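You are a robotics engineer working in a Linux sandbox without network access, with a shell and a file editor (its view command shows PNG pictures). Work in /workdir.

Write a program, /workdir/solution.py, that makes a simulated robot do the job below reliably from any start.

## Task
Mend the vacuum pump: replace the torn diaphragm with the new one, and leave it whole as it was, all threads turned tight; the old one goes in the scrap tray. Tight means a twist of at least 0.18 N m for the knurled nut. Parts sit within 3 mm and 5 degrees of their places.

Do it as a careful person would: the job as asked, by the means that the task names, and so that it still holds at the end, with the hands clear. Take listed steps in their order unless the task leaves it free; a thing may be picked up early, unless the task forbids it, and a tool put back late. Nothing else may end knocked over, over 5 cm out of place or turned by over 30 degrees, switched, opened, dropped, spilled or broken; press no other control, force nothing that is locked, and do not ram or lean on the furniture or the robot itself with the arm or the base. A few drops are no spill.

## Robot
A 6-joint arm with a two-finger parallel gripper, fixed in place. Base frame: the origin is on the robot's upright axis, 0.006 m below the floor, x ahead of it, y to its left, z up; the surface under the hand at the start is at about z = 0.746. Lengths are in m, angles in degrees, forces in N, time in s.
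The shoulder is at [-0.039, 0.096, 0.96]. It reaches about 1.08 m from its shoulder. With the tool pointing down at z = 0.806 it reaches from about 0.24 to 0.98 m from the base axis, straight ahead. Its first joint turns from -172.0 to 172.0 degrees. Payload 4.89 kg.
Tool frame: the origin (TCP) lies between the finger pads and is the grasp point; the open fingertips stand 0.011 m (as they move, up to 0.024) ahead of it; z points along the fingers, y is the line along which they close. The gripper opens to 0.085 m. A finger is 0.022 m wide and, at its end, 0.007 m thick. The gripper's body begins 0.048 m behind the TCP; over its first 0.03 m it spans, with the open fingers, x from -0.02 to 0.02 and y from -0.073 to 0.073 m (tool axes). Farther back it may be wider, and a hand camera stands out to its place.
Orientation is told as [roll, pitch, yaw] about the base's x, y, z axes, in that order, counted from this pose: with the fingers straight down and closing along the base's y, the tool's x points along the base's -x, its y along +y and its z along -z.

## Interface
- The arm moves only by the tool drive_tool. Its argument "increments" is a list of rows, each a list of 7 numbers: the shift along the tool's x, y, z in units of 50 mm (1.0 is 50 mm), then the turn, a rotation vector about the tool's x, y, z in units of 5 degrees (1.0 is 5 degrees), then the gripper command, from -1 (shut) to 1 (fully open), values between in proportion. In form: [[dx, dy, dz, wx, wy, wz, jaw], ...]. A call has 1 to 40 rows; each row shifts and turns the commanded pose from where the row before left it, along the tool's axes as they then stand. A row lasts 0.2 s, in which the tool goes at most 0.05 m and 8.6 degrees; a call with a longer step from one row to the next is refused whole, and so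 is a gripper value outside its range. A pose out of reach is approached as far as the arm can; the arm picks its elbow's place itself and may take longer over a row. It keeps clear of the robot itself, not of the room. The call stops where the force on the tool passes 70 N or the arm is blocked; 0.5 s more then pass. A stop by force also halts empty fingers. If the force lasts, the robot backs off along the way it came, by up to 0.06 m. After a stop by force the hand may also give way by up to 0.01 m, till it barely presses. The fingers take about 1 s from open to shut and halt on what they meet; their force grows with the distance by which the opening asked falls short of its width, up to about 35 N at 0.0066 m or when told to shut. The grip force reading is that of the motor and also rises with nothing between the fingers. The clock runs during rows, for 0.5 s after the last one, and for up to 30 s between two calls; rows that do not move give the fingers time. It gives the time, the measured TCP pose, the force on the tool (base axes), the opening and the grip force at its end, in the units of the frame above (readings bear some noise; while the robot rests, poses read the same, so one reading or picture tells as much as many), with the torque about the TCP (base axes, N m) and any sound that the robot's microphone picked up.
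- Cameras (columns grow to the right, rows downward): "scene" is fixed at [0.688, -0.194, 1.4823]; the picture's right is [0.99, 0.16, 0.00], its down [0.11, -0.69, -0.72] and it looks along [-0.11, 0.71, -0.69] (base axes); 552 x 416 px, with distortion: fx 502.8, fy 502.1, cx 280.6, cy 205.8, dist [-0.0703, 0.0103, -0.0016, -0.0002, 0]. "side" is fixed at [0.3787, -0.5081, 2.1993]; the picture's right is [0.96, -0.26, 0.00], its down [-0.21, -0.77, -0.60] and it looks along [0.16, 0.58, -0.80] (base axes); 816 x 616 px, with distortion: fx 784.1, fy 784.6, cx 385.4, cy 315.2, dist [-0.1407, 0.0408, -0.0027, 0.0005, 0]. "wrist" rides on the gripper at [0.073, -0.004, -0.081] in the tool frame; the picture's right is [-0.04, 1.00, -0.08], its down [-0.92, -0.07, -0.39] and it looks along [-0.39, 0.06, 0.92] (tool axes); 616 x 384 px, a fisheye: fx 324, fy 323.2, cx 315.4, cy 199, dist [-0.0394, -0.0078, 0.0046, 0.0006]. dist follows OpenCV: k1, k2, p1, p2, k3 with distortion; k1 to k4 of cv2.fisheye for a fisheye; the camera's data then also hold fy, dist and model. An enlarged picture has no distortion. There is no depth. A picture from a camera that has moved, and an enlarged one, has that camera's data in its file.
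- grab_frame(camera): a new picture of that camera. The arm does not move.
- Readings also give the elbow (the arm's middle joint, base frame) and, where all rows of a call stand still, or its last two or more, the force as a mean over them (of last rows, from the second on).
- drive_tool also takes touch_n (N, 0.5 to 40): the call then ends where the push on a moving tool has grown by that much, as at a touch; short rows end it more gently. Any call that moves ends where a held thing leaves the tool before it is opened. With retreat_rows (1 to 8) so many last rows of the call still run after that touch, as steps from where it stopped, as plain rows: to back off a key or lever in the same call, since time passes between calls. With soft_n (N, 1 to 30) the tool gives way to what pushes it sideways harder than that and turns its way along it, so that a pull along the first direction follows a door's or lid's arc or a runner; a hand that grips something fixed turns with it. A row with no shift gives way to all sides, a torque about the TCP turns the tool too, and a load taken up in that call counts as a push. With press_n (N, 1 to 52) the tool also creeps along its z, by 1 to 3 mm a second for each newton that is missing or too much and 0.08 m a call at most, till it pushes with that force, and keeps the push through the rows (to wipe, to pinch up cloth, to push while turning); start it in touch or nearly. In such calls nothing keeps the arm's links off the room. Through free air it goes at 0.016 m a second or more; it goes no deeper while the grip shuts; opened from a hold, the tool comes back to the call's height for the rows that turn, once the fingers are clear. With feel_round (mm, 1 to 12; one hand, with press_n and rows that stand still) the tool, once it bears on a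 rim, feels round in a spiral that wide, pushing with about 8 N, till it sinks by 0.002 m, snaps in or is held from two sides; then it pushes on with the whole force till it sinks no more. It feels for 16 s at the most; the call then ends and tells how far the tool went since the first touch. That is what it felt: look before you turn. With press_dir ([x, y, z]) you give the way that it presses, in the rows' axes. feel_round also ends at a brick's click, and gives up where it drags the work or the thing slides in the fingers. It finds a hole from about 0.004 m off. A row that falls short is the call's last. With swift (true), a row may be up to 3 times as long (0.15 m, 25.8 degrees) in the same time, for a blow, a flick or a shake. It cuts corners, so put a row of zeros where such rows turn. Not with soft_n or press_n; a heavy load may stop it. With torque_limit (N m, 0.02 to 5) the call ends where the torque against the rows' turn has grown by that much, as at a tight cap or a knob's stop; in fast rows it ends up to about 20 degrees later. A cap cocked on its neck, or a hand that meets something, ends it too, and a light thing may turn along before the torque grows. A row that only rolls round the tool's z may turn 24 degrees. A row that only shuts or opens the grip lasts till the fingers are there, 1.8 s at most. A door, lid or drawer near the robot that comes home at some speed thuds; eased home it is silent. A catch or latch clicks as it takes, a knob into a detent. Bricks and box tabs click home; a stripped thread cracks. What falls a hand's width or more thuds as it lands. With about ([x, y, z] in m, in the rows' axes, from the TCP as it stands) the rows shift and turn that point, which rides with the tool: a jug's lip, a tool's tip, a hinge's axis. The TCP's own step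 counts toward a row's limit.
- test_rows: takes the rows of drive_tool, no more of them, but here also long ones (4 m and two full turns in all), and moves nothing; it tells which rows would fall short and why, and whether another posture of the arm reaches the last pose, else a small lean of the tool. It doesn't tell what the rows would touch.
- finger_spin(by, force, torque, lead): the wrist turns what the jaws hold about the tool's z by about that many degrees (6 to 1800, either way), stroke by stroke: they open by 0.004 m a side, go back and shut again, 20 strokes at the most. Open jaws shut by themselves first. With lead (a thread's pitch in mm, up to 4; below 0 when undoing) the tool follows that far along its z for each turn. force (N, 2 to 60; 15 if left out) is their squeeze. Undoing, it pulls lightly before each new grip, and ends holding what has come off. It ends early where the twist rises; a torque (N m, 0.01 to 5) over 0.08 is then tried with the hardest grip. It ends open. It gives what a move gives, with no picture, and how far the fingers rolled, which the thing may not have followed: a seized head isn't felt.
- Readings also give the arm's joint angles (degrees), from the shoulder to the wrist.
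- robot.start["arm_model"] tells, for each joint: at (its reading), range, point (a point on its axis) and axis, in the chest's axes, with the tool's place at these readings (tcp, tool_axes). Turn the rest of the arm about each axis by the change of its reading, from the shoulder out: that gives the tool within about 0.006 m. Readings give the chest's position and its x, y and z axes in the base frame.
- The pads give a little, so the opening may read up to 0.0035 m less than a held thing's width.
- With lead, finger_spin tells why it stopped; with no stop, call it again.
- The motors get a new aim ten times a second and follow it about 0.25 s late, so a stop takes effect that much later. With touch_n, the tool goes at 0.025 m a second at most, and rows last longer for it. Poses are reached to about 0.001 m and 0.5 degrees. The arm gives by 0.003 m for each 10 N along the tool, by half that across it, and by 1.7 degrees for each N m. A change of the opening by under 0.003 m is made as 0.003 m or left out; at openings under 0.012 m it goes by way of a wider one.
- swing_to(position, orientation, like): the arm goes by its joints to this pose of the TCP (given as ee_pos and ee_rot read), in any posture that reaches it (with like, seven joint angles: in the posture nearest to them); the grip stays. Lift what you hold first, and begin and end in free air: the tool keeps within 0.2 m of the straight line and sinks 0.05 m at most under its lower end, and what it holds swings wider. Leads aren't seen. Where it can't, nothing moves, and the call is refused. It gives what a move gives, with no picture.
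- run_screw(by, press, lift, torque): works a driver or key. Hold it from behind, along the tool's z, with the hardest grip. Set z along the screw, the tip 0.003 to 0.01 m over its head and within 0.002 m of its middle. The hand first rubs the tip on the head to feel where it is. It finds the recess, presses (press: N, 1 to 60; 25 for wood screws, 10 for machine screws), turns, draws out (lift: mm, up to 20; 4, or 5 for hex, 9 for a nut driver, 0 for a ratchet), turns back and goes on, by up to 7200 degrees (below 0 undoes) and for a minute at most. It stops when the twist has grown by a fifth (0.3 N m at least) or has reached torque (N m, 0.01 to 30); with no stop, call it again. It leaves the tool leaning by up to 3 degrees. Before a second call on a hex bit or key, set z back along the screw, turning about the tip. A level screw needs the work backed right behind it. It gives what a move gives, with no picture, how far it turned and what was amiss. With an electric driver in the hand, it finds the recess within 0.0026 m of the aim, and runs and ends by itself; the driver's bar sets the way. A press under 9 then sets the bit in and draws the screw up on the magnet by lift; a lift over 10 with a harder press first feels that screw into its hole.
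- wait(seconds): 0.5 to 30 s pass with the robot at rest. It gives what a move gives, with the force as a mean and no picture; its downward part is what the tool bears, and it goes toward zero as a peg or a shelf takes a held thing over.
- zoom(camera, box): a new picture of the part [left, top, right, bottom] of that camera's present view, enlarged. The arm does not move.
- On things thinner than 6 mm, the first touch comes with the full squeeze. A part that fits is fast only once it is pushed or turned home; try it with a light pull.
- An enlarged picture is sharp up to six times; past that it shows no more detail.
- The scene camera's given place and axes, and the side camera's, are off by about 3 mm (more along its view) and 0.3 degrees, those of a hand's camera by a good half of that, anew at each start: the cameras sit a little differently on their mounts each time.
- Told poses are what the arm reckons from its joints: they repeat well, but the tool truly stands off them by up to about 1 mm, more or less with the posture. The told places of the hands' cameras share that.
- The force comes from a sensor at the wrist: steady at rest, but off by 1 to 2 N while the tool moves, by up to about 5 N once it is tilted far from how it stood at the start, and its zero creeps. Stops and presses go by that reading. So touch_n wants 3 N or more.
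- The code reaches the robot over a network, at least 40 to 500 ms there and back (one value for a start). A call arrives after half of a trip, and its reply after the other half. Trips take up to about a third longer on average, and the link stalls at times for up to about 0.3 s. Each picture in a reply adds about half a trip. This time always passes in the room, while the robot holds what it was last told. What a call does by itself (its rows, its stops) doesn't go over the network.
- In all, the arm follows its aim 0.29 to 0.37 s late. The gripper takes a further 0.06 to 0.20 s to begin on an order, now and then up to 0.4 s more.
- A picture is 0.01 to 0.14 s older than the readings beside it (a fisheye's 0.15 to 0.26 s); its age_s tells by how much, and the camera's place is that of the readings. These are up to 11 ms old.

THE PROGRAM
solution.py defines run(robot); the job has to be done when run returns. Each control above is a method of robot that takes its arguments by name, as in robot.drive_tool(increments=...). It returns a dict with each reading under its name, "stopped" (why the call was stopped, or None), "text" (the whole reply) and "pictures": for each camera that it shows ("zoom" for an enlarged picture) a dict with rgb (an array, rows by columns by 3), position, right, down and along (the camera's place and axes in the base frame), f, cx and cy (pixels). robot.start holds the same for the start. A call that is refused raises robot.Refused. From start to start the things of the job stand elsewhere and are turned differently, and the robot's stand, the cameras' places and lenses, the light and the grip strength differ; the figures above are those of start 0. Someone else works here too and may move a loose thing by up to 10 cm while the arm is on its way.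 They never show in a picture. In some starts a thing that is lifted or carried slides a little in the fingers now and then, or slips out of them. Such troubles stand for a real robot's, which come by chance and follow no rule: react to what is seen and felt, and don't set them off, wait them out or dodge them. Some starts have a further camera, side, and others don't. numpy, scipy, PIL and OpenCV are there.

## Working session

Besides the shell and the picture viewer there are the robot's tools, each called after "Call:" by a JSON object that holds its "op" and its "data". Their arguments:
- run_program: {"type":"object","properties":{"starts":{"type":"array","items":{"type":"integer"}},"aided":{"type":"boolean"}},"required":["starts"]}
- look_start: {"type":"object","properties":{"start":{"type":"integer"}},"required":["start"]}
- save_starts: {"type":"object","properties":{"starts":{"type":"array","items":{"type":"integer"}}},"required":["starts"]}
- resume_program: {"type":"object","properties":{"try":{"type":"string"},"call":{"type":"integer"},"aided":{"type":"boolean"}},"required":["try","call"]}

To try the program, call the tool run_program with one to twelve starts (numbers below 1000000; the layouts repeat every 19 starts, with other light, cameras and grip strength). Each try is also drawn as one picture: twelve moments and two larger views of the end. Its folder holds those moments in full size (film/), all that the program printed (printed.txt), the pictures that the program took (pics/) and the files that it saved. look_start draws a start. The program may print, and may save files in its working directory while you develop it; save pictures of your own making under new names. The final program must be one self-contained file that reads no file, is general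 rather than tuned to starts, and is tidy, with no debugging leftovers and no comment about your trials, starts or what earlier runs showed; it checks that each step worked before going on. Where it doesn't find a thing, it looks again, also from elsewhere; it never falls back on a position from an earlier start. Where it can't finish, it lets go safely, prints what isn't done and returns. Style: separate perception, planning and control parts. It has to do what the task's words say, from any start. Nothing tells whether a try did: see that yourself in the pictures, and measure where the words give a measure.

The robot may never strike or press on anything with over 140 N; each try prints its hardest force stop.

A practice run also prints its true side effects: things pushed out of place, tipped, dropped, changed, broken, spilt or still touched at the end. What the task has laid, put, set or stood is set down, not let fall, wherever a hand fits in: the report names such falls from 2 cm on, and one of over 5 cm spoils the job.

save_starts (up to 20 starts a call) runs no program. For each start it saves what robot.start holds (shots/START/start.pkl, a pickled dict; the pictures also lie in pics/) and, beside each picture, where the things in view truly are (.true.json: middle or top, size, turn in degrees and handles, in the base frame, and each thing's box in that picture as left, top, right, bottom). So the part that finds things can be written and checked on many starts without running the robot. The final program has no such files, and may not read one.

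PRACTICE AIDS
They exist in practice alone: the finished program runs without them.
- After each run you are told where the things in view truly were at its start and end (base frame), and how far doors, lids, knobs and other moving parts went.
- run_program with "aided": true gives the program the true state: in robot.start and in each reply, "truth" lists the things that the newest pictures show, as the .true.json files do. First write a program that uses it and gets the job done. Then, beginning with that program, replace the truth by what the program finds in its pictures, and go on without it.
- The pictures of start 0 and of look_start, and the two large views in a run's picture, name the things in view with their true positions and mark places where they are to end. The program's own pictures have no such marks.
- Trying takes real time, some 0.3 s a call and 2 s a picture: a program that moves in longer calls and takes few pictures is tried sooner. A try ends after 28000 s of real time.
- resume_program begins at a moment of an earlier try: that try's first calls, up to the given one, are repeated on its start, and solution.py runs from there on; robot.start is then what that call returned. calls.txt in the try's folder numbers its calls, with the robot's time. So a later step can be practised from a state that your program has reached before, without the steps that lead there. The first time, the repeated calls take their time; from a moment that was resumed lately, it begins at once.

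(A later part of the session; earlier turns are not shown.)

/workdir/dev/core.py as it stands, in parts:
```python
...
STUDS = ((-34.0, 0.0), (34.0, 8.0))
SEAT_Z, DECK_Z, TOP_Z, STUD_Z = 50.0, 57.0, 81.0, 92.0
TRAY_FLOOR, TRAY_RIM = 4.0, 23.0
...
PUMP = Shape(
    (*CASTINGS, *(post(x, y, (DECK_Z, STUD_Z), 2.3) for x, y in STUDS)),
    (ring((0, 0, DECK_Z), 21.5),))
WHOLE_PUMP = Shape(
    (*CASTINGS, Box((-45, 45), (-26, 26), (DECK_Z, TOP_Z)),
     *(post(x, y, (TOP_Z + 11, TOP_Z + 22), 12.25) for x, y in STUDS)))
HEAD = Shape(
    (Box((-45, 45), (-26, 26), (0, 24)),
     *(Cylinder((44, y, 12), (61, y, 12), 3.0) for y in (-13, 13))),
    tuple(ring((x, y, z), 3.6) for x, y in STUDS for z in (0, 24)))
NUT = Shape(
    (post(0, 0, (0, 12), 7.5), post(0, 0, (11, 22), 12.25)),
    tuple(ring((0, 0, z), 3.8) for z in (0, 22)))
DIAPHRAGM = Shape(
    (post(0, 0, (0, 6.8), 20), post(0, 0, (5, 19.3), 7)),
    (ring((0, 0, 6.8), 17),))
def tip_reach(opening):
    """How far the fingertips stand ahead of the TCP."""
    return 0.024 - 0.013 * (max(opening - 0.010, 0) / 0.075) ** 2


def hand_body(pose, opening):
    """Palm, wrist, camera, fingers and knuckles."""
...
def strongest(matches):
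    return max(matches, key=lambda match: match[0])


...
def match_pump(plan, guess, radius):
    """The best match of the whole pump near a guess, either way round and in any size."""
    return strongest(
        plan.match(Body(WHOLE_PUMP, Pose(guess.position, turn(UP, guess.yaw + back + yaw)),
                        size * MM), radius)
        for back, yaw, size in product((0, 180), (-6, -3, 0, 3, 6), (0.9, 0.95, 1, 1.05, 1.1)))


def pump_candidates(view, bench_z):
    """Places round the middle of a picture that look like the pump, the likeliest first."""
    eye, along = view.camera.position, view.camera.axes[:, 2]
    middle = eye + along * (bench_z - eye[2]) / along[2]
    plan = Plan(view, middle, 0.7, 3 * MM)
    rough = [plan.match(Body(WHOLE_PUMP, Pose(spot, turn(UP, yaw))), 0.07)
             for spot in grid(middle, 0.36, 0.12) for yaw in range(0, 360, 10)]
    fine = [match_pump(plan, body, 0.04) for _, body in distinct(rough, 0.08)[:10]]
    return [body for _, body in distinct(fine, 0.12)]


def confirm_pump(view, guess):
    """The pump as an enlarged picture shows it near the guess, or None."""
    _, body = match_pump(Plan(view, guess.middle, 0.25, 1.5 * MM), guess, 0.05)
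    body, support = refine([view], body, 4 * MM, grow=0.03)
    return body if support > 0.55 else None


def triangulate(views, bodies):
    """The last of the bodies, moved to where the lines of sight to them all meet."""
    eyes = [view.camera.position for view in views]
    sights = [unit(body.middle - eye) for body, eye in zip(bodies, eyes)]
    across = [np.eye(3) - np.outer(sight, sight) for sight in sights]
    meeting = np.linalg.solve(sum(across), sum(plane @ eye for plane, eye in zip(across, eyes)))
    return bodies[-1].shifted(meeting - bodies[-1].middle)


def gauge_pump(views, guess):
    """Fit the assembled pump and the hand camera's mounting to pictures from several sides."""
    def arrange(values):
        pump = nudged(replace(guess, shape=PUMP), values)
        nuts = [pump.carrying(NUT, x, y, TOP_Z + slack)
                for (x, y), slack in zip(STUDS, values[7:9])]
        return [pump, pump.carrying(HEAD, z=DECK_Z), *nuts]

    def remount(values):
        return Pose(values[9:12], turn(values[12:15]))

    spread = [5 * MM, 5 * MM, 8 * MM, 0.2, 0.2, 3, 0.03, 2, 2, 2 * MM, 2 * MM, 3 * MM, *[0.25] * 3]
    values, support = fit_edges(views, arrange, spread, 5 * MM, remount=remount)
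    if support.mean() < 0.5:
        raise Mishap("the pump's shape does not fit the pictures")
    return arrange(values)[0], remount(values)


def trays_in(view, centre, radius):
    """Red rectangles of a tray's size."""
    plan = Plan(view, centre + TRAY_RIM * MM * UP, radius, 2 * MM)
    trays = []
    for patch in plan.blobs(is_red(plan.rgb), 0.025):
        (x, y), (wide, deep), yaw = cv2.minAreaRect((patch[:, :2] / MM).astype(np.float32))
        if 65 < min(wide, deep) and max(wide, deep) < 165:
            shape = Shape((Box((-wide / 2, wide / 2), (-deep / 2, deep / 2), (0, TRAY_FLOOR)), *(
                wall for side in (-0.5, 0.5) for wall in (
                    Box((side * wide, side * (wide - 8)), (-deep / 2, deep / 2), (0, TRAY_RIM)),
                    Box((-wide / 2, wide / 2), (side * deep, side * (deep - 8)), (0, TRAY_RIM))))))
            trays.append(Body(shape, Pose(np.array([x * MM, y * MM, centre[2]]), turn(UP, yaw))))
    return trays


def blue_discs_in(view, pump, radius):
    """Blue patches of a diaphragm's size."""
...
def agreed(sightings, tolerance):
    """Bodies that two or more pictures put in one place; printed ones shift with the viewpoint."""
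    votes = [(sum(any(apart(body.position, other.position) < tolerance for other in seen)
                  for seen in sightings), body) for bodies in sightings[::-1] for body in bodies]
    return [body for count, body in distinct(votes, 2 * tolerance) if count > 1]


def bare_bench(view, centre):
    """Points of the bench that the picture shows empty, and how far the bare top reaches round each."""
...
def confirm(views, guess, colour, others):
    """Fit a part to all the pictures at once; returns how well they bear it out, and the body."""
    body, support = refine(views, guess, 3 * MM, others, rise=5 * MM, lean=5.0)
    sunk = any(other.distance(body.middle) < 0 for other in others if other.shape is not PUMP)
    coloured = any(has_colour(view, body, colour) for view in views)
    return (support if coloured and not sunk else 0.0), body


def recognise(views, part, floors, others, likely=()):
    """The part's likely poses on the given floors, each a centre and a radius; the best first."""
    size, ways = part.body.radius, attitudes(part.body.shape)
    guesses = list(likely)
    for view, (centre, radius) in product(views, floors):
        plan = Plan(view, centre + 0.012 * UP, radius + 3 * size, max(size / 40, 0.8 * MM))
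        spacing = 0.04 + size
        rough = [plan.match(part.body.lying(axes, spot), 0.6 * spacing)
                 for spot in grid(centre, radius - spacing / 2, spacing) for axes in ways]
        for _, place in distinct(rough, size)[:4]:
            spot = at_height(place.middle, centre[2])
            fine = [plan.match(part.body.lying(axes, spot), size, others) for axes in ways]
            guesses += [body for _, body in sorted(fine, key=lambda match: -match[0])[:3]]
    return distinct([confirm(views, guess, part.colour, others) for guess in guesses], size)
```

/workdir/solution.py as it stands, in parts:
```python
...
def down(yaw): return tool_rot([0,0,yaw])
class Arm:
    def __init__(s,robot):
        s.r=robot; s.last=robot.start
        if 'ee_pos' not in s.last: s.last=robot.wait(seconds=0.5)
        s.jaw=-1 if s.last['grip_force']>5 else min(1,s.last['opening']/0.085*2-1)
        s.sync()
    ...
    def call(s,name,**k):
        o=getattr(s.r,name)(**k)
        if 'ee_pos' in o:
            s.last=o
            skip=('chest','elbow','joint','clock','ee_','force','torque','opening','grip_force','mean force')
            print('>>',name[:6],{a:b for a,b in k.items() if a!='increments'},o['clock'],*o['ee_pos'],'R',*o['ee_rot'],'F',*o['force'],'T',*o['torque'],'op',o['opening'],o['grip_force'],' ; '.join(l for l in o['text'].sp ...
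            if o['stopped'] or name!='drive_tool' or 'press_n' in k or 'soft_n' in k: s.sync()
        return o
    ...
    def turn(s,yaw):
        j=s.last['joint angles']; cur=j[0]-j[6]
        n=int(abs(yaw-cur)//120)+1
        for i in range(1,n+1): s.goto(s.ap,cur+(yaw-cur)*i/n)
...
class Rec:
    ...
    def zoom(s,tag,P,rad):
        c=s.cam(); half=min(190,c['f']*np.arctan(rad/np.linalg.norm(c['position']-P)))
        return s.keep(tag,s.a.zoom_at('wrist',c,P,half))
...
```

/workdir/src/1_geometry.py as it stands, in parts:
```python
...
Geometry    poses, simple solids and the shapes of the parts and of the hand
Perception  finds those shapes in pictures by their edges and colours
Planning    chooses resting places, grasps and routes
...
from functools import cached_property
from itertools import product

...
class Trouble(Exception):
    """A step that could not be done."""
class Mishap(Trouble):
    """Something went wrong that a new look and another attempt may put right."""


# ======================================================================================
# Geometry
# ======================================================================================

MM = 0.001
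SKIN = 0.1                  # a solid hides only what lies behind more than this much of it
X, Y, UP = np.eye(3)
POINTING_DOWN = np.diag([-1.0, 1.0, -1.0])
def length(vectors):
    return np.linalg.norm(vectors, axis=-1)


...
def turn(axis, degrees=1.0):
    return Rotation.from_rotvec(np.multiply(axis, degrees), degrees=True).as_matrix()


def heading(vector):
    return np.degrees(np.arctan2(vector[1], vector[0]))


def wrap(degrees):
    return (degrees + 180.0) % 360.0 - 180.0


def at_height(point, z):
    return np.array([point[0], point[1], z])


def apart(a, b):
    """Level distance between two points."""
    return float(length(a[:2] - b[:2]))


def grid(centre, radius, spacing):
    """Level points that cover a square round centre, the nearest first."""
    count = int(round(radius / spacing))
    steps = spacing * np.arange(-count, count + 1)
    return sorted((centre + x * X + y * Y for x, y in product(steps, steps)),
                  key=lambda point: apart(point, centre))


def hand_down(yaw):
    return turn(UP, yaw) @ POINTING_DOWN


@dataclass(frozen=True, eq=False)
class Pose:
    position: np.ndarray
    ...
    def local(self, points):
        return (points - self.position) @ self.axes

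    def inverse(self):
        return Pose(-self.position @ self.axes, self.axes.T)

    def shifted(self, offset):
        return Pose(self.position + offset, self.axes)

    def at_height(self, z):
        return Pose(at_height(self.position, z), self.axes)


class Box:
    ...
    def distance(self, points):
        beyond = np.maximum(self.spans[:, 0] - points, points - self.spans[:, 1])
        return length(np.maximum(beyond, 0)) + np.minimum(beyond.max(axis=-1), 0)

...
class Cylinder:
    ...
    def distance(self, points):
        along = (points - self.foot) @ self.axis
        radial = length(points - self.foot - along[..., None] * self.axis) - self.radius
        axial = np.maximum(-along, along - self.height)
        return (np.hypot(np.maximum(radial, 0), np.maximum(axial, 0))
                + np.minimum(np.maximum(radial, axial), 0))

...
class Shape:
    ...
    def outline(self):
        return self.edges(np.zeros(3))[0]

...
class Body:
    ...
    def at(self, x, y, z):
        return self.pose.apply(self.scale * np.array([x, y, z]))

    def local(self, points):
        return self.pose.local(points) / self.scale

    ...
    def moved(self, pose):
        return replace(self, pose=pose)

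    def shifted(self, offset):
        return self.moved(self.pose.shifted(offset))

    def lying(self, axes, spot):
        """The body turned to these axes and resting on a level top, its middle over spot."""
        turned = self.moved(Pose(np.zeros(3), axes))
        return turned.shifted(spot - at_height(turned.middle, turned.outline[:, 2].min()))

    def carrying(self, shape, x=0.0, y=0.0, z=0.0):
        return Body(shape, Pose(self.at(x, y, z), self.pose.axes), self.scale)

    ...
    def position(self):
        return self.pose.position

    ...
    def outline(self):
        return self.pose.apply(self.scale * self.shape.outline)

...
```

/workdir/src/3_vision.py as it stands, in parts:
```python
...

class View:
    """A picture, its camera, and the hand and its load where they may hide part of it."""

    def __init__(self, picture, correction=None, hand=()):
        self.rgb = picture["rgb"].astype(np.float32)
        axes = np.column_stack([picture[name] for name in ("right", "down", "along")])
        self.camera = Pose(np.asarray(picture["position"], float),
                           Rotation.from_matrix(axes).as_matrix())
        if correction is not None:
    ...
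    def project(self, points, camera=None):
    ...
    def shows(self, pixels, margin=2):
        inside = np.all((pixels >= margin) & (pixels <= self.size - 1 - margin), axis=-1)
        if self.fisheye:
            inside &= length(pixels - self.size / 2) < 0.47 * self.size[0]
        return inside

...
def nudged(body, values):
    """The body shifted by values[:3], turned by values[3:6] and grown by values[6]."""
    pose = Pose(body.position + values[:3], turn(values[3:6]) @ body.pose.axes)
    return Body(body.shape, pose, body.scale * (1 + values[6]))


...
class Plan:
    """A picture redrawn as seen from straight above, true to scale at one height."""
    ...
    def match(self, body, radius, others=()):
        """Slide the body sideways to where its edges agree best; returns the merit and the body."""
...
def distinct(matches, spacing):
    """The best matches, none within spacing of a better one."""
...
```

View /workdir/dev/t.png

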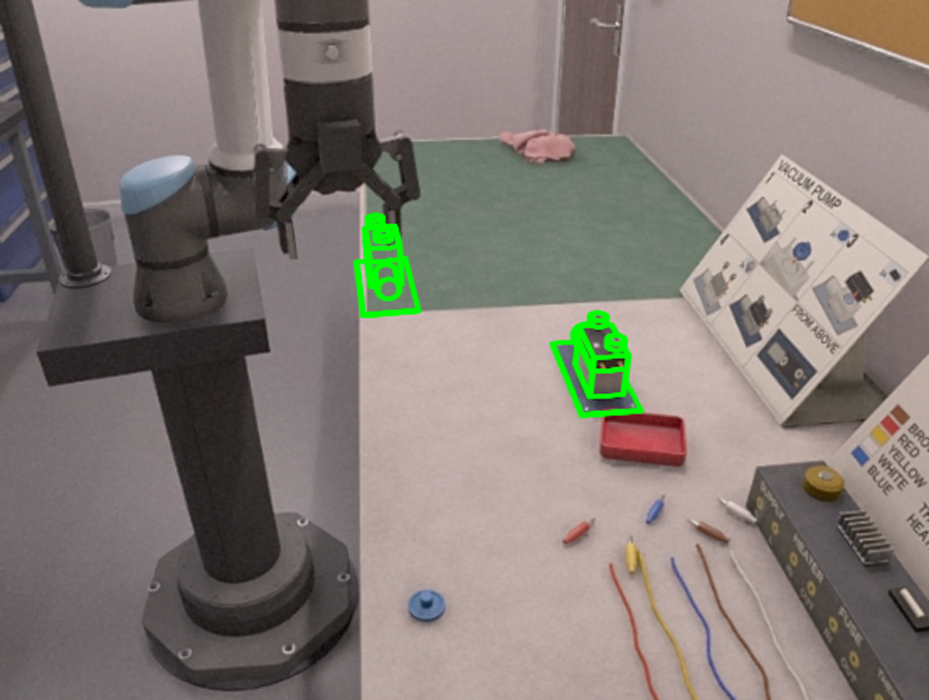

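```bash
cd /workdir && python - <<'EOF'
f=open('src/4_finders.py').read()
a=f.index('def pump_candidates'); b=f.index('def confirm_pump')
f=f[:a]+'''def pump_candidates(view):
    """Places within the arm's reach that look like the pump, the likeliest first."""
    ahead = np.array([0.3, 0.0, BENCH_Z])
    plan = Plan(view, ahead, 1.15, 3 * MM)
    spots = [spot for spot in grid(ahead, 0.9, 0.13)
             if 0.35 < length(spot[:2]) < 1.0 and view.shows(view.project(spot), 25)]
    rough = [plan.match(Body(WHOLE_PUMP, Pose(spot, turn(UP, yaw))), 0.075)
             for spot in spots for yaw in range(0, 360, 10)]
    fine = [match_pump(plan, body, 0.04) for _, body in distinct(rough, 0.08)[:8]]
    return [body for _, body in distinct(fine, 0.12)]


'''+f[b:]
a=f.index('def triangulate'); b=f.index('def trays_in')
f=f[:a]+'''def fit_pump(views, guess):
    """Fit the assembled pump and the hand camera's mounting to pictures from several sides."""
    def arrange(values):
        pump = nudged(replace(guess, shape=PUMP), values)
        nuts = [pump.carrying(NUT, x, y, TOP_Z + slack)
                for (x, y), slack in zip(STUDS, values[7:9])]
        return [pump, pump.carrying(HEAD, z=DECK_Z), *nuts]

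    def remount(values):
        return Pose(values[9:12], turn(values[12:15]))

    spread = [5 * MM, 5 * MM, 20 * MM, 0, 0, 3, 0.03, 2, 2, 2 * MM, 2 * MM, 3 * MM, 0.3, 0.3, 0.3]
    values, support = fit_edges(views, arrange, spread, 5 * MM, remount=remount)
    return support.mean(), arrange(values)[0], remount(values)


def gauge_pump(views, guess):
    """The pump and the camera's correction; the first picture leaves the guess's distance open."""
    sight = guess.position - views[0].camera.position
    support, pump, correction = strongest(
        fit_pump(views, nudged(guess, [*(share * sight), 0, 0, 0, share]))
        for share in (-0.05, -0.025, 0, 0.025, 0.05))
    if support < 0.5:
        raise Mishap("the pump's shape does not fit the pictures")
    return pump, correction


'''+f[b:]
f+='''def fit_load(view, tool, load):
    """Where a held part sits now, in the tool's frame; it can slide and swing between the pads."""
    def held(start, values):
        body = nudged(start, values)
        return body.moved(tool @ body.pose)

    def fit(start):
        values, support = fit_edges([view], lambda at: [held(start, at)],
                                    [3 * MM, MM, 1.5 * MM, 0.3, 3, 0.5, 0], 3 * MM)
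        return support[0], nudged(start, values)

    support, body = fit(load)
    if support < CERTAIN:
        support, body = strongest(fit(nudged(load, [x * MM, 0, z * MM, 0, swing, 0, 0]))
                                  for x, z, swing in product((0, -5, 5), (0, 5), (0, -12, 12)))
    return body if support > LIKELY else None


class Eyes:
    """Takes the pictures, and knows how the camera sits on the hand."""

    def __init__(self, robot, hand):
        self.robot, self.hand = robot, hand
        self.lenses = {name: View(picture) for name, picture in robot.start["pictures"].items()}
        self.fixed = sorted(set(self.lenses) - {"wrist"})
        self.mount = hand.pose.inverse() @ self.lenses["wrist"].camera
        self.correction = Pose(np.zeros(3), np.eye(3))

    def view(self, camera, picture):
        if camera in self.fixed:
            return View(picture)
        return View(picture, self.correction, [hand_body(self.hand.pose, self.hand.opening)])

    def frame(self, camera="wrist"):
        return self.view(camera, self.robot.grab_frame(camera=camera)["pictures"][camera])

    def close_up(self, point, radius, camera="wrist"):
        lens = self.lenses[camera]
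        place = lens.camera if camera in self.fixed else self.hand.pose @ self.mount
        half = lens.focal[0] * np.arctan(radius / length(point - place.position))
        half = min(half, lens.size.min() / 2 - 2)
        middle = np.clip(lens.project(point, place), half, lens.size - half)
        box = [int(edge) for edge in (*(middle - half), *(middle + half))]
        return self.view(camera, self.robot.zoom(camera=camera, box=box)["pictures"]["zoom"])

    def raise_camera(self, rise):
        """Take the hand camera to sit that much farther back from the fingertips."""
        self.correction = self.correction.shifted(-rise * self.mount.axes[2])


'''
open('src/4_finders.py','w').write(f)
v=open('src/3_vision.py').read()
v=v.replace('''class View:''','''BENCH_Z = 0.746             # the bench's rough height, until it has been measured
LIKELY, CERTAIN = 0.45, 0.6     # shares of a body's edges that the pictures confirm


class View:''',1)
open('src/3_vision.py','w').write(v)
EOF
cat > src/5_planning.py <<'EOF'
# ======================================================================================
# Planning
# ======================================================================================

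CARRY_HEIGHT = 0.17         # over the bench, with a load clear of the pump
SURVEY_HEIGHT = 0.345       # over the bench, with the fingers clear of the cards that stand on it
UPRIGHT = 40.0              # a part that leans more has to be turned over
GRIP_Z = 9.5                # the fingertips' height over an upright part's foot
GRIP_WIDTHS = {NUT: 24.5, HEAD: 52.0, DIAPHRAGM: 14.0}
TURN_FROM, TURN_TO = -28.0, 60.0    # the hand's tilt before and after it turns a part over


@dataclass(eq=False)
class Part:
    name: str
    colour: str
    home: Body              # its place in the assembled pump
    body: Body              # where it was last seen, put or lost
    lost: bool = False
    tight: bool = False

    @property
    def over_home(self):
        return apart(self.body.position, self.home.position) < 2.5 * MM and self.body.tilt < 8

    @property
    def at_home(self):
        turned = self.body.shape is HEAD and abs(wrap(self.body.yaw - self.home.yaw)) > 4
        raised = self.body.position[2] - self.home.position[2] > 2 * MM
        return self.over_home and not turned and not raised


@dataclass(frozen=True, eq=False)
class Grasp:
    pose: Pose
    width: float

    @property
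    def opening(self):
        return opening_for(self.width)


def opening_for(width):
    return 1.15 * width + 0.012


def righting(direction):
    """The least turn that brings a direction upright."""
    return Rotation.align_vectors([UP], [direction])[0].as_matrix()


def turning_grip(body):
    """For a fallen part: the point to grip, its width there, and the side to bring up next."""
    x, y, z = body.pose.axes.T
    if body.shape is NUT:
        return body.at(0, 0, 16.5), 24.5 * body.scale, z
    if body.shape is DIAPHRAGM:
        return body.at(0, 0, 3.5), 40 * body.scale, z
    if abs(x[2]) > 0.7:
        return body.at(20 * np.sign(x[2]), 0, 16), 52 * body.scale, z
    return body.at(20, 0, 12), (24 if abs(y[2]) > 0.7 else 52) * body.scale, x


def pinch(tips, width, axes):
    return Grasp(Pose(tips - tip_reach(width) * axes[:, 2], axes), width)


def turning_grasp(body, yaw, tilt=0.0):
    point, width, _ = turning_grip(body)
    axes = hand_down(yaw) @ turn(Y, tilt)
    return pinch(point + 4.5 * MM * axes[:, 2], width, axes)


def turning_yaws(body):
    """The hand's yaws at which the side to bring up faces the camera's side."""
    side = turning_grip(body)[2]
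    return range(0, 360, 15) if abs(side[2]) > 0.97 else [heading(-side)]


def grasps(body):
    """The ways to take a part from above."""
    if body.tilt > UPRIGHT:
        return [turning_grasp(body, yaw + back) for yaw in turning_yaws(body) for back in (0, 180)]
    lean = righting(body.pose.axes[:, 2]).T if body.tilt > 5 else np.eye(3)
    yaws = (body.yaw, body.yaw + 180) if body.shape is HEAD else range(0, 360, 15)
    return [pinch(body.at(0, 0, GRIP_Z), GRIP_WIDTHS[body.shape] * body.scale, lean @ hand_down(yaw))
            for yaw in yaws]


def release_pose(load, axes, spot):
    """The hand's pose, with these axes, at which its load rests on the spot."""
    return load.lying(axes @ load.pose.axes, spot).pose @ load.pose.inverse()


def upright_releases(load, spot, yaw):
    """The hand's poses that stand its load on the spot; the pump head is also turned to yaw."""
    axes = righting(POINTING_DOWN @ load.pose.axes[:, 2]) @ POINTING_DOWN
    yaws = [yaw - heading(axes @ load.pose.axes[:, 0])] if load.shape is HEAD else range(0, 360, 15)
    return [release_pose(load, turn(UP, yaw) @ axes, spot) for yaw in yaws]


class Workplace:
    """What is known to be on the bench, and the room that this leaves for the hand."""

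    def __init__(self, pump):
        def fitted(name, colour, body):
            return Part(name, colour, body, body)

        self.pump, self.bench_z = pump, pump.position[2]
        self.nuts = [fitted(f"{side} nut", "steel", pump.carrying(NUT, x, y, TOP_Z))
                     for side, (x, y) in zip(("motor-side", "hose-side"), STUDS)]
        self.head = fitted("pump head", "black", pump.carrying(HEAD, z=DECK_Z))
        self.torn = fitted("torn diaphragm", "brown", pump.carrying(DIAPHRAGM, z=SEAT_Z))
        self.new = Part("new diaphragm", "blue", self.torn.home, None)
        self.tray = None
        self.bare_spots, self.bare_reach = np.zeros((0, 3)), np.zeros(0)
        self.along = pump.pose.axes[:, 0]
        self.away = pump.pose.axes[:, 1] * np.sign(pump.pose.axes[:, 1] @ pump.position)
        self.facing = heading(self.away)    # the yaw that keeps the camera on the robot's side

    def bodies(self, but=None):
        parts = [part.body for part in (*self.nuts, self.head, self.torn, self.new)
                 if part is not but and not part.lost]
        return [body for body in (self.pump, self.tray, *parts) if body is not None]

    def depth(self, point):
        """How far a point lies behind the pump, as the robot sees it."""
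        return (point - self.pump.position) @ self.away

    def clearance(self, pose, opening, part):
        hand = hand_body(pose, opening)
        return min(min(body.distance(hand.outline).min(), hand.distance(body.outline).min())
                   for body in self.bodies(part))

    def merit(self, pose, opening, part):
        """Room for the hand counts first, then keeping its camera away from the back of the bench."""
        turned = abs(wrap(tool_yaw(pose) - self.facing + 5))
        return (min(self.clearance(pose, opening, part), 0.012)
                - 0.002 * turned / 90 - 0.02 * (turned > 110))

    def best_grasp(self, part, body):
        return max(grasps(body), key=lambda grasp: self.merit(grasp.pose, grasp.opening, part))

    def best_release(self, part, poses, opening):
        return max(poses, key=lambda pose: self.merit(pose, opening, part))

    def route_height(self, *ends):
        """Cards stand along the back of the bench; places among them are reached from above."""
        far = any(self.depth(end) > 0.13 and apart(end, self.pump.position) > 0.23 for end in ends)
        return self.bench_z + (SURVEY_HEIGHT if far else CARRY_HEIGHT)

    def lookout(self, point):
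        """A pose high over a point, kept off the wall and the robot."""
        point = point - max(self.depth(point) - 0.2, 0) * self.away
        point = point * np.clip(length(point[:2]), 0.38, 0.88) / length(point[:2])
        return Pose(at_height(point, self.bench_z + SURVEY_HEIGHT), hand_down(self.facing))

    def free_spots(self, part):
        """Places between the pump and the robot where a part can be set down, the best first."""
        spots = self.bare_spots
        level = spots + 0.003 * UP
        room = np.min([self.bare_reach, *(body.distance(level) for body in self.bodies(part))], axis=0)
        handy = self.pump.position - 0.13 * self.away
        cost = length(spots - handy) + 10 * np.maximum(part.home.radius + 0.035 - room, 0)
        usable = ((room > part.home.radius + 0.005) & (self.depth(spots) < -0.08)
                  & (length(spots[:, :2]) > 0.33))
        chosen = []
        while usable.any() and len(chosen) < 8:
            chosen.append(spots[usable][cost[usable].argmin()])
            usable &= length(spots - chosen[-1]) > 0.05
        return chosen

    def turning_room(self, part, spot, yaw):
        """The hand's clearance while it tilts over a spot; it must tilt across the arm's plane."""
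        if abs(abs(wrap(yaw - heading(spot))) - 90) > 20 or self.depth(spot) > -0.07:
            return -1.0
        return min(self.clearance(Pose(at_height(spot, self.bench_z + 0.025),
                                       hand_down(yaw) @ turn(Y, tilt)), 0.06, part)
                   for tilt in (TURN_FROM, TURN_TO))

    def turning_places(self, part):
        """Spots and yaws with room to turn a part over, the roomiest first."""
        places = [(spot, heading(spot) + side) for spot in self.free_spots(part) for side in (-90, 90)]
        return sorted(places, key=lambda place: -min(self.turning_room(part, *place), 0.04))

    def floors(self, part, centre, radius):
        """The level tops round a point on which a part may have come to lie."""
        floors = [(at_height(centre, self.bench_z), radius)]
        if apart(centre, self.pump.position) < radius + 0.05:
            covered = part is not self.head and self.head.at_home
            floors.append((self.pump.at(0, 0, TOP_Z if covered else DECK_Z), 0.05))
        return floors

    def in_tray(self, part):
        inside = np.abs(self.tray.local(part.body.middle)) < self.tray.shape.outline.max(axis=0) - [12, 12, 0]
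        return bool(inside.all())


EOF
cat > src/6_control.py <<'EOF'
# ======================================================================================
# Control
# ======================================================================================

WIDEST = 0.085
BRISK, SLOW, GENTLE = 0.035, 0.004, 0.0016      # metres in one row
SWING = 8.0                                     # degrees in one row
STILL = np.zeros(6)
PITCH = 1.0                 # of the studs' thread, in millimetres
TIGHT, TIGHTENING = 0.18, 0.3   # the twist that counts as tight and the one aimed at, in N m


class Hand:
    """Moves the gripper by steps from where it reads, and keeps track of what it holds."""

    def __init__(self, robot):
        self.robot, self.reading = robot, robot.start
        self.gap = self.opening     # the opening asked for
        self.load = None            # the body held, in the tool's frame
        self.load_width = 0.0

    @property
    def pose(self):
        turned = Rotation.from_euler("xyz", self.reading["ee_rot"], degrees=True).as_matrix()
        return Pose(np.array(self.reading["ee_pos"], float), turned @ POINTING_DOWN)

    @property
    def opening(self):
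        return self.reading["opening"]

    @property
    def stop(self):
        return self.reading["stopped"] or ""

    @property
    def carried(self):
        return self.load.moved(self.pose @ self.load.pose)

    def drive(self, steps, **limits):
        """Run the steps until one is stopped."""
        jaw = float(np.clip(2 * self.gap / WIDEST - 1, -1, 1))
        rows = [[*map(float, step), jaw] for step in steps]
        for first in range(0, len(rows), 40):
            self.reading = self.robot.drive_tool(increments=rows[first:first + 40], **limits)
            if self.load and (self.opening < 0.4 * self.load_width or "left the tool" in self.stop):
                body, self.load = self.carried, None
                raise Dropped(body)
            if self.stop:
                break

    def spin_to(self, goal):
        """The turn about the upright that reaches a pose and keeps the wrist within its range."""
        swing = wrap(heading(goal.position) - heading(self.pose.position))
        wrist = self.reading["joint angles"][-1] + swing
        return wrist - wrap(wrist - (tool_yaw(goal) - tool_yaw(self.pose)))

    def steps_to(self, goal, stride):
        start, spin = self.pose, self.spin_to(goal)
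        shift = goal.position - start.position
        lean = turn_vector((turn(UP, spin) @ start.axes).T @ goal.axes)
        count = int(max(length(shift) / stride, (abs(spin) + length(lean)) / SWING)) + 1
        poses = [Pose(start.position + share * shift,
                      turn(UP, share * spin) @ start.axes @ turn(lean, share))
                 for share in np.linspace(0, 1, count + 1)]
        steps = [before.inverse() @ after for before, after in zip(poses, poses[1:])]
        return [[*step.position / 0.05, *turn_vector(step.axes) / 5] for step in steps]

    def move(self, goal, stride=BRISK):
        """Go straight through free air and come to rest."""
        self.drive([*self.steps_to(goal, stride), STILL, STILL])
        if self.stop:
            raise Mishap(f"the arm was stopped ({self.stop})")

    def rise(self, height, stride=BRISK):
        self.move(self.pose.shifted(height * UP), stride)

    def travel(self, goal, height):
        """Go to a pose; unless it is close by, up to the height first, then over and down."""
        if apart(goal.position, self.pose.position) > 0.025 or misfit(self.pose, goal)[1] > 10:
            if self.pose.position[2] < height - 0.005:
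                self.move(self.pose.at_height(height))
            if goal.position[2] < height - 0.005:
                self.move(goal.at_height(height))
        self.move(goal)

    def settle(self, goal):
        """Take out what is left of the way to a pose."""
        for _ in range(3):
            off, askew = misfit(self.pose, goal)
            if off < 0.25 * MM and askew < 0.25:
                return
            self.move(goal)
        if misfit(self.pose, goal)[0] > 2 * MM:
            raise Mishap("the arm does not reach there")

    def feel_down(self, z, force=4.0, stride=GENTLE):
        """Go straight down to a height; tells whether something was met, twice over, on the way."""
        met = np.inf
        for _ in range(6):
            self.drive(self.steps_to(self.pose.at_height(z), stride), touch_n=force)
            if not self.stop or met - self.pose.position[2] < 0.7 * MM:
                break
            met, stride = self.pose.position[2], GENTLE
        return bool(self.stop)

    def feel_in(self):
        """Feel round for the hole or the stud under the load, and push the load on."""
        self.drive([STILL] * 3, press_n=10, feel_round=3)

    def open(self, gap):
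        if self.load or abs(gap - self.opening) > 3 * MM:
            self.gap, self.load = gap, None
            self.drive([STILL])

    def grip(self, body, width):
        self.gap = 0.0
        self.drive([STILL])
        if not width - 5 * MM < self.opening < width + 3 * MM:
            raise Mishap("the fingers did not close on it")
        self.load, self.load_width = body.moved(self.pose.inverse() @ body.pose), width

    def spin(self, stud, direction, torque):
        """Centre the hand on a stud and give its nut a run of strokes, on (1) or off (-1)."""
        self.settle(Pose(at_height(stud, self.pose.position[2]), hand_down(tool_yaw(self.pose))))
        self.reading = self.robot.finger_spin(by=1800 * direction, lead=PITCH * direction,
                                              force=25, torque=torque)
        self.gap, self.load = self.opening, None

    def unscrew(self, stud):
        """Turn a nut until it comes off in the fingers."""
        for _ in range(7):
            self.spin(stud, -1, 1.0)
            if "come off" in self.stop:
                return
        raise Mishap("it does not come off its thread")

    def screw_on(self, stud):
        """Turn a nut until the twist has risen."""
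        for _ in range(6):
            self.spin(stud, 1, TIGHTENING)
            if "torque asked" in self.stop:
                return
        raise Mishap("it does not run down its thread")

    def proof_twist(self):
        """Twist the nut between the fingers; returns the torque it stood and how far it gave."""
        gap, self.gap = self.gap, 0.0
        self.drive([STILL])
        yaw, idle = tool_yaw(self.pose), self.reading["torque"][2]
        self.drive([[0, 0, 0, 0, 0, 0.1]] * 30, torque_limit=TIGHTENING - 0.05)
        result = idle - self.reading["torque"][2], wrap(yaw - tool_yaw(self.pose)), self.stop
        self.open(gap)
        return result


EOF
cat > src/7_job.py <<'EOF'
# ======================================================================================
# Job
# ======================================================================================

ATTEMPTS = 10               # looks at one part, each followed by a move of it, within one step


class Repair:
    def __init__(self, robot):
        self.hand = Hand(robot)
        self.eyes = Eyes(robot, self.hand)
        self.place = None

    def steps(self):
        yield "finding the pump", self.find_pump
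        yield "finding the scrap tray and the new diaphragm", self.survey
        yield "taking the first nut off", lambda: self.take_off(self.place.nuts[0])
        yield "taking the second nut off", lambda: self.take_off(self.place.nuts[1])
        yield "taking the pump head off", lambda: self.take_off(self.place.head)
        yield "putting the torn diaphragm in the scrap tray", self.scrap_torn
        yield "seating the new diaphragm", lambda: self.put_on(self.place.new)
        yield "putting the pump head back", lambda: self.put_on(self.place.head)
        yield "screwing the first nut on", lambda: self.fasten(self.place.nuts[1])
        yield "screwing the second nut on", lambda: self.fasten(self.place.nuts[0])
        yield "checking that both nuts are tight", self.prove_nuts

    def go(self, pose):
        self.hand.travel(pose, self.place.route_height(self.hand.pose.position, pose.position))

    # ---- finding things

    def find_pump(self):
        start = self.hand.pose.at_height(BENCH_Z + SURVEY_HEIGHT)
        for swing in (0, 35, -35):
            self.hand.travel(Pose(np.zeros(3), turn(UP, swing)) @ start, start.position[2])
            for camera in (*self.eyes.fixed, "wrist"):
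                for guess in pump_candidates(self.eyes.frame(camera))[:3]:
                    guess = confirm_pump(self.eyes.close_up(guess.middle, 0.15, camera), guess)
                    if guess is None:
                        continue
                    try:
                        return self.measure_pump(guess)
                    except Mishap as mishap:
                        print(f"pump: {mishap}; looking again")
        raise Trouble("the pump is nowhere to be seen")

    def measure_pump(self, guess):
        """Look at the pump from above and from three sides, then feel the height of its head."""
        hand, eyes = self.hand, self.eyes
        self.place = Workplace(guess)
        hand.open(WIDEST)
        self.go(self.place.lookout(guess.position - 0.06 * self.place.away))
        views = [eyes.close_up(guess.middle, 0.17)]
        guess = confirm_pump(views[0], guess)
        if guess is None:
            raise Mishap("it is not seen from above")
        for side in (90, 0, -90):
            axes = hand_down(self.place.facing + side)
            self.go(Pose(guess.at(0, 0, TOP_Z) + 0.09 * UP - 0.02 * axes[:, 0], axes))
            views.append(eyes.close_up(guess.at(0, 0, STUD_Z), 0.072))
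        pump, eyes.correction = gauge_pump(views, guess)
        hand.open(0.0)
        touch = pinch(pump.at(0, 0, TOP_Z), 0.0, axes).pose
        hand.settle(touch.shifted(0.015 * UP))
        if not hand.feel_down(touch.position[2] - 0.012):
            raise Mishap("its head is not felt where it was seen")
        rise = hand.pose.position[2] - touch.position[2]
        hand.rise(0.06)
        eyes.raise_camera(rise)
        self.place = Workplace(pump.shifted(rise * UP))

    def survey(self):
        """Look over the bench until two pictures agree on the tray and on the new diaphragm."""
        place, views = self.place, list(self.eyes.lenses.values())
        for along, away in ((0, -0.13), (0.25, -0.2), (0.25, 0.1), (-0.2, -0.2), (-0.2, 0.1),
                            (0.45, -0.1), (0, 0.1)):
            self.go(place.lookout(place.pump.position + along * place.along + away * place.away))
            views.append(self.eyes.frame())
            trays = agreed([trays_in(view, place.pump.position, 0.65) for view in views], 0.03)
            discs = agreed([blue_discs_in(view, place.pump, 0.65) for view in views], 0.02)
            if trays and discs:
                place.tray, place.new.body = trays[0], discs[0]
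                return
        raise Trouble(f"the {'new diaphragm' if trays else 'scrap tray'} is nowhere to be seen")

    def look_for_room(self):
        place = self.place
        self.go(place.lookout(place.pump.position - 0.14 * place.away))
        place.bare_spots, place.bare_reach = bare_bench(self.eyes.frame(), place.pump.position)

    def find_tray(self):
        """Hover over the tray until it is seen where it was seen before."""
        place = self.place
        axes = hand_down(place.facing)
        for offset in grid(np.zeros(3), 0.08, 0.08):
            self.go(Pose(place.tray.position + offset + CARRY_HEIGHT * UP - 0.04 * axes[:, 0], axes))
            for _ in range(3):
                trays = trays_in(self.eyes.frame(), place.tray.position, 0.25)
                if not trays:
                    break
                before, place.tray = place.tray, max(trays, key=lambda tray: tray.radius)
                if apart(before.position, place.tray.position) < 0.012:
                    return
                self.go(Pose(place.tray.position + CARRY_HEIGHT * UP - 0.04 * axes[:, 0], axes))
        raise Trouble("the scrap tray is nowhere to be seen")

    def find(self, part):
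        for guess in chain([] if part.lost else [part.body], self.search(part)):
            body = self.inspect(part, guess)
            if body is not None:
                part.body, part.lost = body, False
                return
        raise Trouble(f"the {part.name} is nowhere to be seen")

    def inspect(self, part, guess):
        """Look closely, from two places, for a part where it is thought to be."""
        grasp, others, views = self.place.best_grasp(part, guess), self.place.bodies(part), []
        axes = hand_down(tool_yaw(grasp.pose))
        top = at_height(guess.middle, guess.outline[:, 2].max())
        for height, ahead in ((0.16, 0.06), (0.07, 0.012)):
            self.go(Pose(top + height * UP - ahead * axes[:, 0], axes))
            self.hand.open(max(grasp.opening, 0.05))
            views.append(self.eyes.close_up(guess.middle, guess.radius + 0.03))
        support, body = confirm(views, guess, part.colour, others)
        if support < CERTAIN or part.lost:
            floor = at_height(guess.middle, guess.outline[:, 2].min())
            support, body = recognise(views, part, [(floor, 0.03)], others, [guess])[0]
        return body if support > LIKELY else None

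    def search(self, part):
        """Places where a part seems to lie, seen from high above, round where it last was."""
        place = self.place
        for centre in grid(at_height(part.body.middle, place.bench_z), 0.22, 0.22):
            views = []
            for side in (-0.08, 0.08):
                self.go(place.lookout(centre + side * place.along + 0.04 * place.away))
                self.hand.open(WIDEST)
                views.append(self.eyes.close_up(centre + 0.03 * UP, 0.17))
            found = recognise(views, part, place.floors(part, centre, 0.14), place.bodies(part),
                              [part.home])
            yield from (body for support, body in found[:2] if support > LIKELY)

    # ---- handling parts

    def pick(self, part, grasp=None):
        """Take hold of a part and lift it free; a nut on its stud is unscrewed."""
        hand, body = self.hand, part.body
        grasp = grasp or self.place.best_grasp(part, body)
        self.straddle(grasp)
        if body.shape is NUT and part.over_home:
            part.tight = False
            hand.unscrew(part.home.position)
            body = body.moved(hand.pose @ grasp.pose.inverse() @ body.pose)
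        hand.grip(body, grasp.width)
        hand.rise(0.04, SLOW)

    def straddle(self, grasp):
        above = grasp.pose.shifted(0.03 * UP)
        self.hand.open(grasp.opening)
        self.go(above)
        self.hand.settle(above)
        if self.hand.feel_down(grasp.pose.position[2], 6.0, SLOW):
            raise Mishap("the fingers met something on their way down")
        self.hand.settle(grasp.pose)

    def check_load(self):
        hand = self.hand
        view = self.eyes.close_up(hand.carried.middle, hand.load.radius + 0.012)
        load = fit_load(view, hand.pose, hand.load)
        if load is None:
            raise Mishap("it is not seen squarely in the fingers")
        hand.load = load

    def lower(self, pose, height):
        """Come down by feel from a height over a pose; returns how far short of it the hand stays."""
        above = pose.shifted(height * UP)
        self.go(above)
        self.hand.settle(above)
        self.hand.feel_down(pose.position[2] - 0.008)
        return self.hand.pose.position[2] - pose.position[2]

    def let_go(self, part):
        hand = self.hand
        part.body = hand.carried
        hand.open(opening_for(hand.load_width))
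        hand.rise(0.04, 3 * SLOW)

    def set_down(self, part, spot):
        """Set the held part on a level top, upright if it is held so; tells whether it got down."""
        load, place = self.hand.load, self.place
        if (POINTING_DOWN @ load.pose.axes)[2, 2] > np.cos(np.radians(UPRIGHT)):
            poses = upright_releases(load, spot, place.pump.yaw)
        else:
            poses = [release_pose(load, hand_down(yaw), spot) for yaw in range(0, 360, 15)]
        pose = place.best_release(part, poses, opening_for(self.hand.load_width))
        if self.lower(pose, 0.03) > 0.012:
            return False
        self.let_go(part)
        return True

    def park(self, part):
        if not any(self.set_down(part, spot) for spot in self.place.free_spots(part)):
            raise Trouble(f"there is no room on the bench for the {part.name}")

    def offer_up(self, part, spot, lead_in, play):
        """Lower the held part into its fit, which begins lead_in over the spot where it ends."""
        hand, place = self.hand, self.place

        def aim():
            poses = upright_releases(hand.load, spot, part.home.yaw)
            return place.best_release(part, poses, opening_for(hand.load_width))

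        for _ in range(2):
            self.go(aim().shifted((lead_in + 0.02) * UP))
            self.check_load()
            pose = aim()
            if self.lower(pose, lead_in + 0.005) > play:
                hand.feel_in()
                hand.feel_down(pose.position[2] - 0.004)
            if abs(hand.pose.position[2] - pose.position[2]) <= play:
                return
            hand.rise(lead_in + 0.01, SLOW)
        raise Mishap("it does not go into its place")

    def turn_over(self, part):
        """Give a fallen part a quarter turn towards upright, or take it to where there is room to."""
        hand, place = self.hand, self.place
        spot = at_height(part.body.middle, place.bench_z)
        yaw = max(turning_yaws(part.body), key=lambda yaw: place.turning_room(part, spot, yaw))
        if place.turning_room(part, spot, yaw) > 0.01:
            self.pick(part, turning_grasp(part.body, yaw, TURN_FROM))
            axes = hand_down(yaw) @ turn(Y, TURN_TO)
        else:
            spot, yaw = place.turning_places(part)[0]
            self.pick(part)
            axes = turn(UP, yaw - turning_yaws(hand.carried)[0]) @ hand.pose.axes
        self.lower(release_pose(hand.load, axes, spot), 0.03)
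        self.let_go(part)
        part.lost = True

    def bring(self, part, done, deliver, any_way_up=False):
        """Look at a part and move it, until it is seen to be where it belongs."""
        for _ in range(ATTEMPTS):
            try:
                if self.hand.load:
                    self.park(part)
                self.find(part)
                if done():
                    return
                if part.body.tilt > UPRIGHT and not any_way_up:
                    self.turn_over(part)
                else:
                    deliver()
            except Mishap as mishap:
                print(f"{part.name}: {mishap}; trying again")
                if isinstance(mishap, Dropped):
                    part.body, part.lost = mishap.body, True
                self.back_off()
        raise Trouble(f"the {part.name} did not get to its place")

    def back_off(self):
        hand = self.hand
        if not hand.load and hand.gap == 0:
            hand.open(hand.opening + 0.01)
        hand.rise(0.03, SLOW)

    # ---- the steps

    def take_off(self, part):
        def on_bench():
            return part.body.outline[:, 2].min() < self.place.bench_z + 0.01

        def deliver():
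            self.pick(part)
            self.park(part)

        self.look_for_room()
        self.bring(part, on_bench, deliver, any_way_up=True)

    def scrap_torn(self):
        place, torn = self.place, self.place.torn

        def in_tray():
            return place.in_tray(torn)

        def deliver():
            self.pick(torn)
            self.find_tray()
            if not self.set_down(torn, place.tray.at(0, 0, TRAY_FLOOR)):
                raise Mishap("it does not get down into the tray")

        self.bring(torn, in_tray, deliver, any_way_up=True)

    def put_on(self, part):
        def deliver():
            mouth = self.place.pump.at(0, 0, STUD_Z if part is self.place.head else DECK_Z)
            self.pick(part)
            self.offer_up(part, part.home.position, mouth[2] - part.home.position[2], 2 * MM)
            self.let_go(part)

        self.bring(part, lambda: part.at_home, deliver)

    def fasten(self, nut):
        def deliver():
            self.pick(nut)
            self.offer_up(nut, nut.home.at(0, 0, 7), 4 * MM, 2.5 * MM)
            self.hand.screw_on(nut.home.position)
            nut.body, nut.tight = nut.home, True
            self.hand.rise(0.04, 3 * SLOW)

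        self.bring(nut, lambda: nut.tight and nut.at_home, deliver)

    def prove_nuts(self):
        for nut in self.place.nuts:
            self.straddle(self.place.best_grasp(nut, nut.body))
            print(nut.name, self.hand.proof_twist())
            self.hand.rise(0.04, 3 * SLOW)

    def withdraw(self):
        """Set down whatever is still held and take the hand up out of the way."""
        hand = self.hand
        if hand.load:
            hand.feel_down(self.place.bench_z, stride=SLOW)
        if hand.gap == 0:
            hand.open(hand.opening + 0.012)
        hand.move(hand.pose.at_height(BENCH_Z + SURVEY_HEIGHT))


def run(robot):
    repair = Repair(robot)
    steps = list(repair.steps())
    try:
        while steps:
            steps[0][1]()
            steps.pop(0)
        print("The pump is mended.")
    except (Trouble, robot.Refused) as trouble:
        print(f"Stopped: {trouble}. Not done: {'; '.join(name for name, _ in steps)}.")
    try:
        repair.withdraw()
    except (Trouble, robot.Refused) as trouble:
        print(f"The hand could not be taken clear: {trouble}.")
EOF
python - <<'EOF'
g=open('/workdir/src/1_geometry.py').read()
g=g.replace('from itertools import product','from itertools import chain, product')
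g=g.replace('''may put right."""
''','''may put right."""


class Dropped(Mishap):
    def __init__(self, body):
        super().__init__("it slipped out of the fingers")
        self.body = body
''')
g=g.replace('''def heading(vector):''','''def turn_vector(axes):
    return Rotation.from_matrix(axes).as_rotvec(degrees=True)


def heading(vector):''')
g=g.replace('''@dataclass(frozen=True, eq=False)
class Pose:''','''def tool_yaw(pose):
    return heading(pose.axes[:, 1]) - 90.0


def misfit(pose, other):
    """The distance and the angle between two poses."""
    return length(pose.position - other.position), length(turn_vector(pose.axes.T @ other.axes))


@dataclass(frozen=True, eq=False)
class Pose:''')
open('/workdir/src/1_geometry.py','w').write(g)
EOF
cat > dev/wrap.py <<'EOF'


# ---------------- dev wrapper
import pickle, time as _time, traceback, builtins
_notes=[]
def note(*a):
    s=' '.join(map(str,a)); _notes.append(s); builtins.print('!!',s)
print=note
def log(*a): builtins.print(*a)
def r1(v,k=1): return np.round(np.asarray(v,float),k).tolist()
class Tap:
    def __init__(s,robot,replay=()):
        s.r=robot; s.Refused=robot.Refused; s.replay=list(replay); s.rec=[]; s.truth=[]; s.n=0
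        s.start=s.unpack(s.replay.pop(0)[2]) if s.replay else robot.start
        s.keep('start',{},s.start); s.clock=0; s.hook=None
    def unpack(s,o):
        o=dict(o); o['pictures']={k:dict(p,rgb=cv2.imdecode(p['rgb'],1)) for k,p in o.get('pictures',{}).items()}; return o
    def keep(s,name,k,o):
        o=dict(o); o['pictures']={c:dict(p,rgb=cv2.imencode('.png',p['rgb'])[1]) for c,p in o.get('pictures',{}).items()}
        s.rec.append((name,k,o))
    def __getattr__(s,name):
        def call(**k):
            s.n+=1
            if s.replay:
                n,_,o=s.replay.pop(0); assert n==name,(n,name,s.n); o=s.unpack(o)
            else: o=getattr(s.r,name)(**k)
            s.keep(name,k,o)
            if o.get('truth') is not None: s.truth=o['truth']
            if 'ee_pos' in o:
                s.clock=o['clock']
                skip=('chest','elbow','joint','clock','ee_','force','torque','opening','grip_force','mean force')
                log('  %d'%s.n,name[:6],len(k.get('increments',())),*['%s=%s'%(a[:6],b) for a,b in k.items() if a!='increments'],'t',o['clock'],*o['ee_pos'],'R',*o['ee_rot'],'F',*o['force'],'Tz',o['torque'][2],'op',o['opening'],o['grip_force'],'j6',o['joint angles'][-1],' ; '.join(l for l in o['text'].split('\n') if not l.startswith(skip)).replace('the force on the tool changed by as much as was asked; the commanded pose now lies on the row\'s line, as far along as the tool got','TOUCH')[:260])
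            else: log('  %d'%s.n,name,*k.values())
            return o
        return call
_tap=None
def _true(body):
    key={id(NUT):'nut',id(HEAD):'head',id(DIAPHRAGM):'diaph'}[id(body.shape)]
    c=body.at(8,0,12) if body.shape is HEAD else body.at(0,0,11 if body.shape is NUT else 10)
    T=[t for t in _tap.truth if key in t['name'] and 'centre' in t]
    if not T: return ''
    t=min(T,key=lambda t:length(np.array(t['centre'])-c))
    return 'err %s true tilt %s'%(r1((c-t['centre'])*1000),t.get('tilt'))
def _spy(owner,name,after):
    get=(lambda n:owner[n]) if isinstance(owner,dict) else (lambda n:getattr(owner,n))
    f=get(name)
    def g(*a,**k):
        t=_time.process_time(); r=f(*a,**k); log('#',name,'%.1fs'%(_time.process_time()-t),*after(r,*a,**k)); return r
    if isinstance(owner,dict): owner[name]=g
    else: setattr(owner,name,g)
_last={}
_fe=fit_edges
def fit_edges(*a,**k):
    r=_fe(*a,**k); _last['sup']=r[1]; _last['n']=_last.get('n',0)+1; return r
def _sup():
    n=_last.get('n'); _last['n']=0; return 'sup %s fits %s'%(r1(_last.get('sup',0),2),n)
G=globals()
_spy(G,'pump_candidates',lambda r,*a:[])
_spy(G,'confirm_pump',lambda r,*a:[_sup()])
_spy(G,'gauge_pump',lambda r,*a:[r1(r[0].position,4),r1(r[0].yaw),r1(r[0].scale*1000,3),r1(r[1].position*1000),r1(turn_vector(r[1].axes),2),_sup()])
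_spy(G,'recognise',lambda r,*a:[(r1(s,2),r1(b.middle,3),r1(b.tilt,0)) for s,b in r[:3]])
_spy(G,'fit_load',lambda r,v,tool,load:[_sup()]+(['shift',r1((r.position-load.position)*1000),'at',r1(r.position*1000),'axis',r1(np.degrees(r.pose.axes[:2,2])),_true(r.moved(tool@r.pose))] if r else ['NONE']))
_spy(Eyes,'raise_camera',lambda r,s,d:[r1(d*1000)])
_spy(Repair,'inspect',lambda r,s,p,g:[p.name,_sup()]+([r1(r.position,4),'moved',r1((r.position-g.position)*1000),'home',r1(p.home.pose.local(r.position)*1000),'tilt',r1(r.tilt),_true(r)] if r else ['NONE']))
_spy(Repair,'lower',lambda r,*a:['short',r1(r*1000)])
_spy(Repair,'survey',lambda r,s:[r1(s.place.tray.position,3),r1(s.place.new.body.position,3)])
_steps=Repair.steps
def _st(s):
    for n,f in _steps(s):
        def g(n=n,f=f): log('=====',n,'call',_tap.n,'t',_tap.clock); return f()
        yield n,g
Repair.steps=_st
_run=run
REPLAY=None
def run(robot):
    global _tap
    _tap=Tap(robot,pickle.load(open(REPLAY[0],'rb'))[:REPLAY[1]+1] if REPLAY else ())
    try: _run(_tap)
    except Exception: note(traceback.format_exc()[-900:])
    pickle.dump(_tap.rec,open('rec.pkl','wb'))
    log(' '*3000); log('t',_tap.clock,'calls',_tap.n,' | '.join(_notes)[-1500:])
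EOF
cat > build.sh <<'EOF'
#!/bin/bash
# build.sh [dev [extra.py...]]
cd /workdir; cat src/[1-7]_*.py > dev/core.py
if [ "$1" = dev ]; then shift; cat dev/core.py dev/wrap.py "$@" > solution.py; else cp dev/core.py solution.py; fi
python -c "import ast;ast.parse(open('solution.py').read())"; python -m pyflakes dev/core.py 2>/dev/null; wc -l solution.py
EOF
chmod +x build.sh; cat > dev/x_short.py <<'EOF'
_s2=Repair.steps
def _short(s):
    L=list(_s2(s))
    def t():
        p=s.place.new; s.look_for_room(); s.find(s.place.nuts[0]); s.find(s.place.head); s.find(p); s.pick(p); s.find_tray(); s.check_load(); s.park(p); s.find(p)
    return L[:2]+[('test',t)]+L[-1:]
Repair.steps=_short
EOF
./build.sh dev dev/x_short.py; df -h /workdir | tail -1; du -sh runs
```

```text
1558 solution.py
/dev/vda        252G  2.1G   80G   3% /
351M	runs
```

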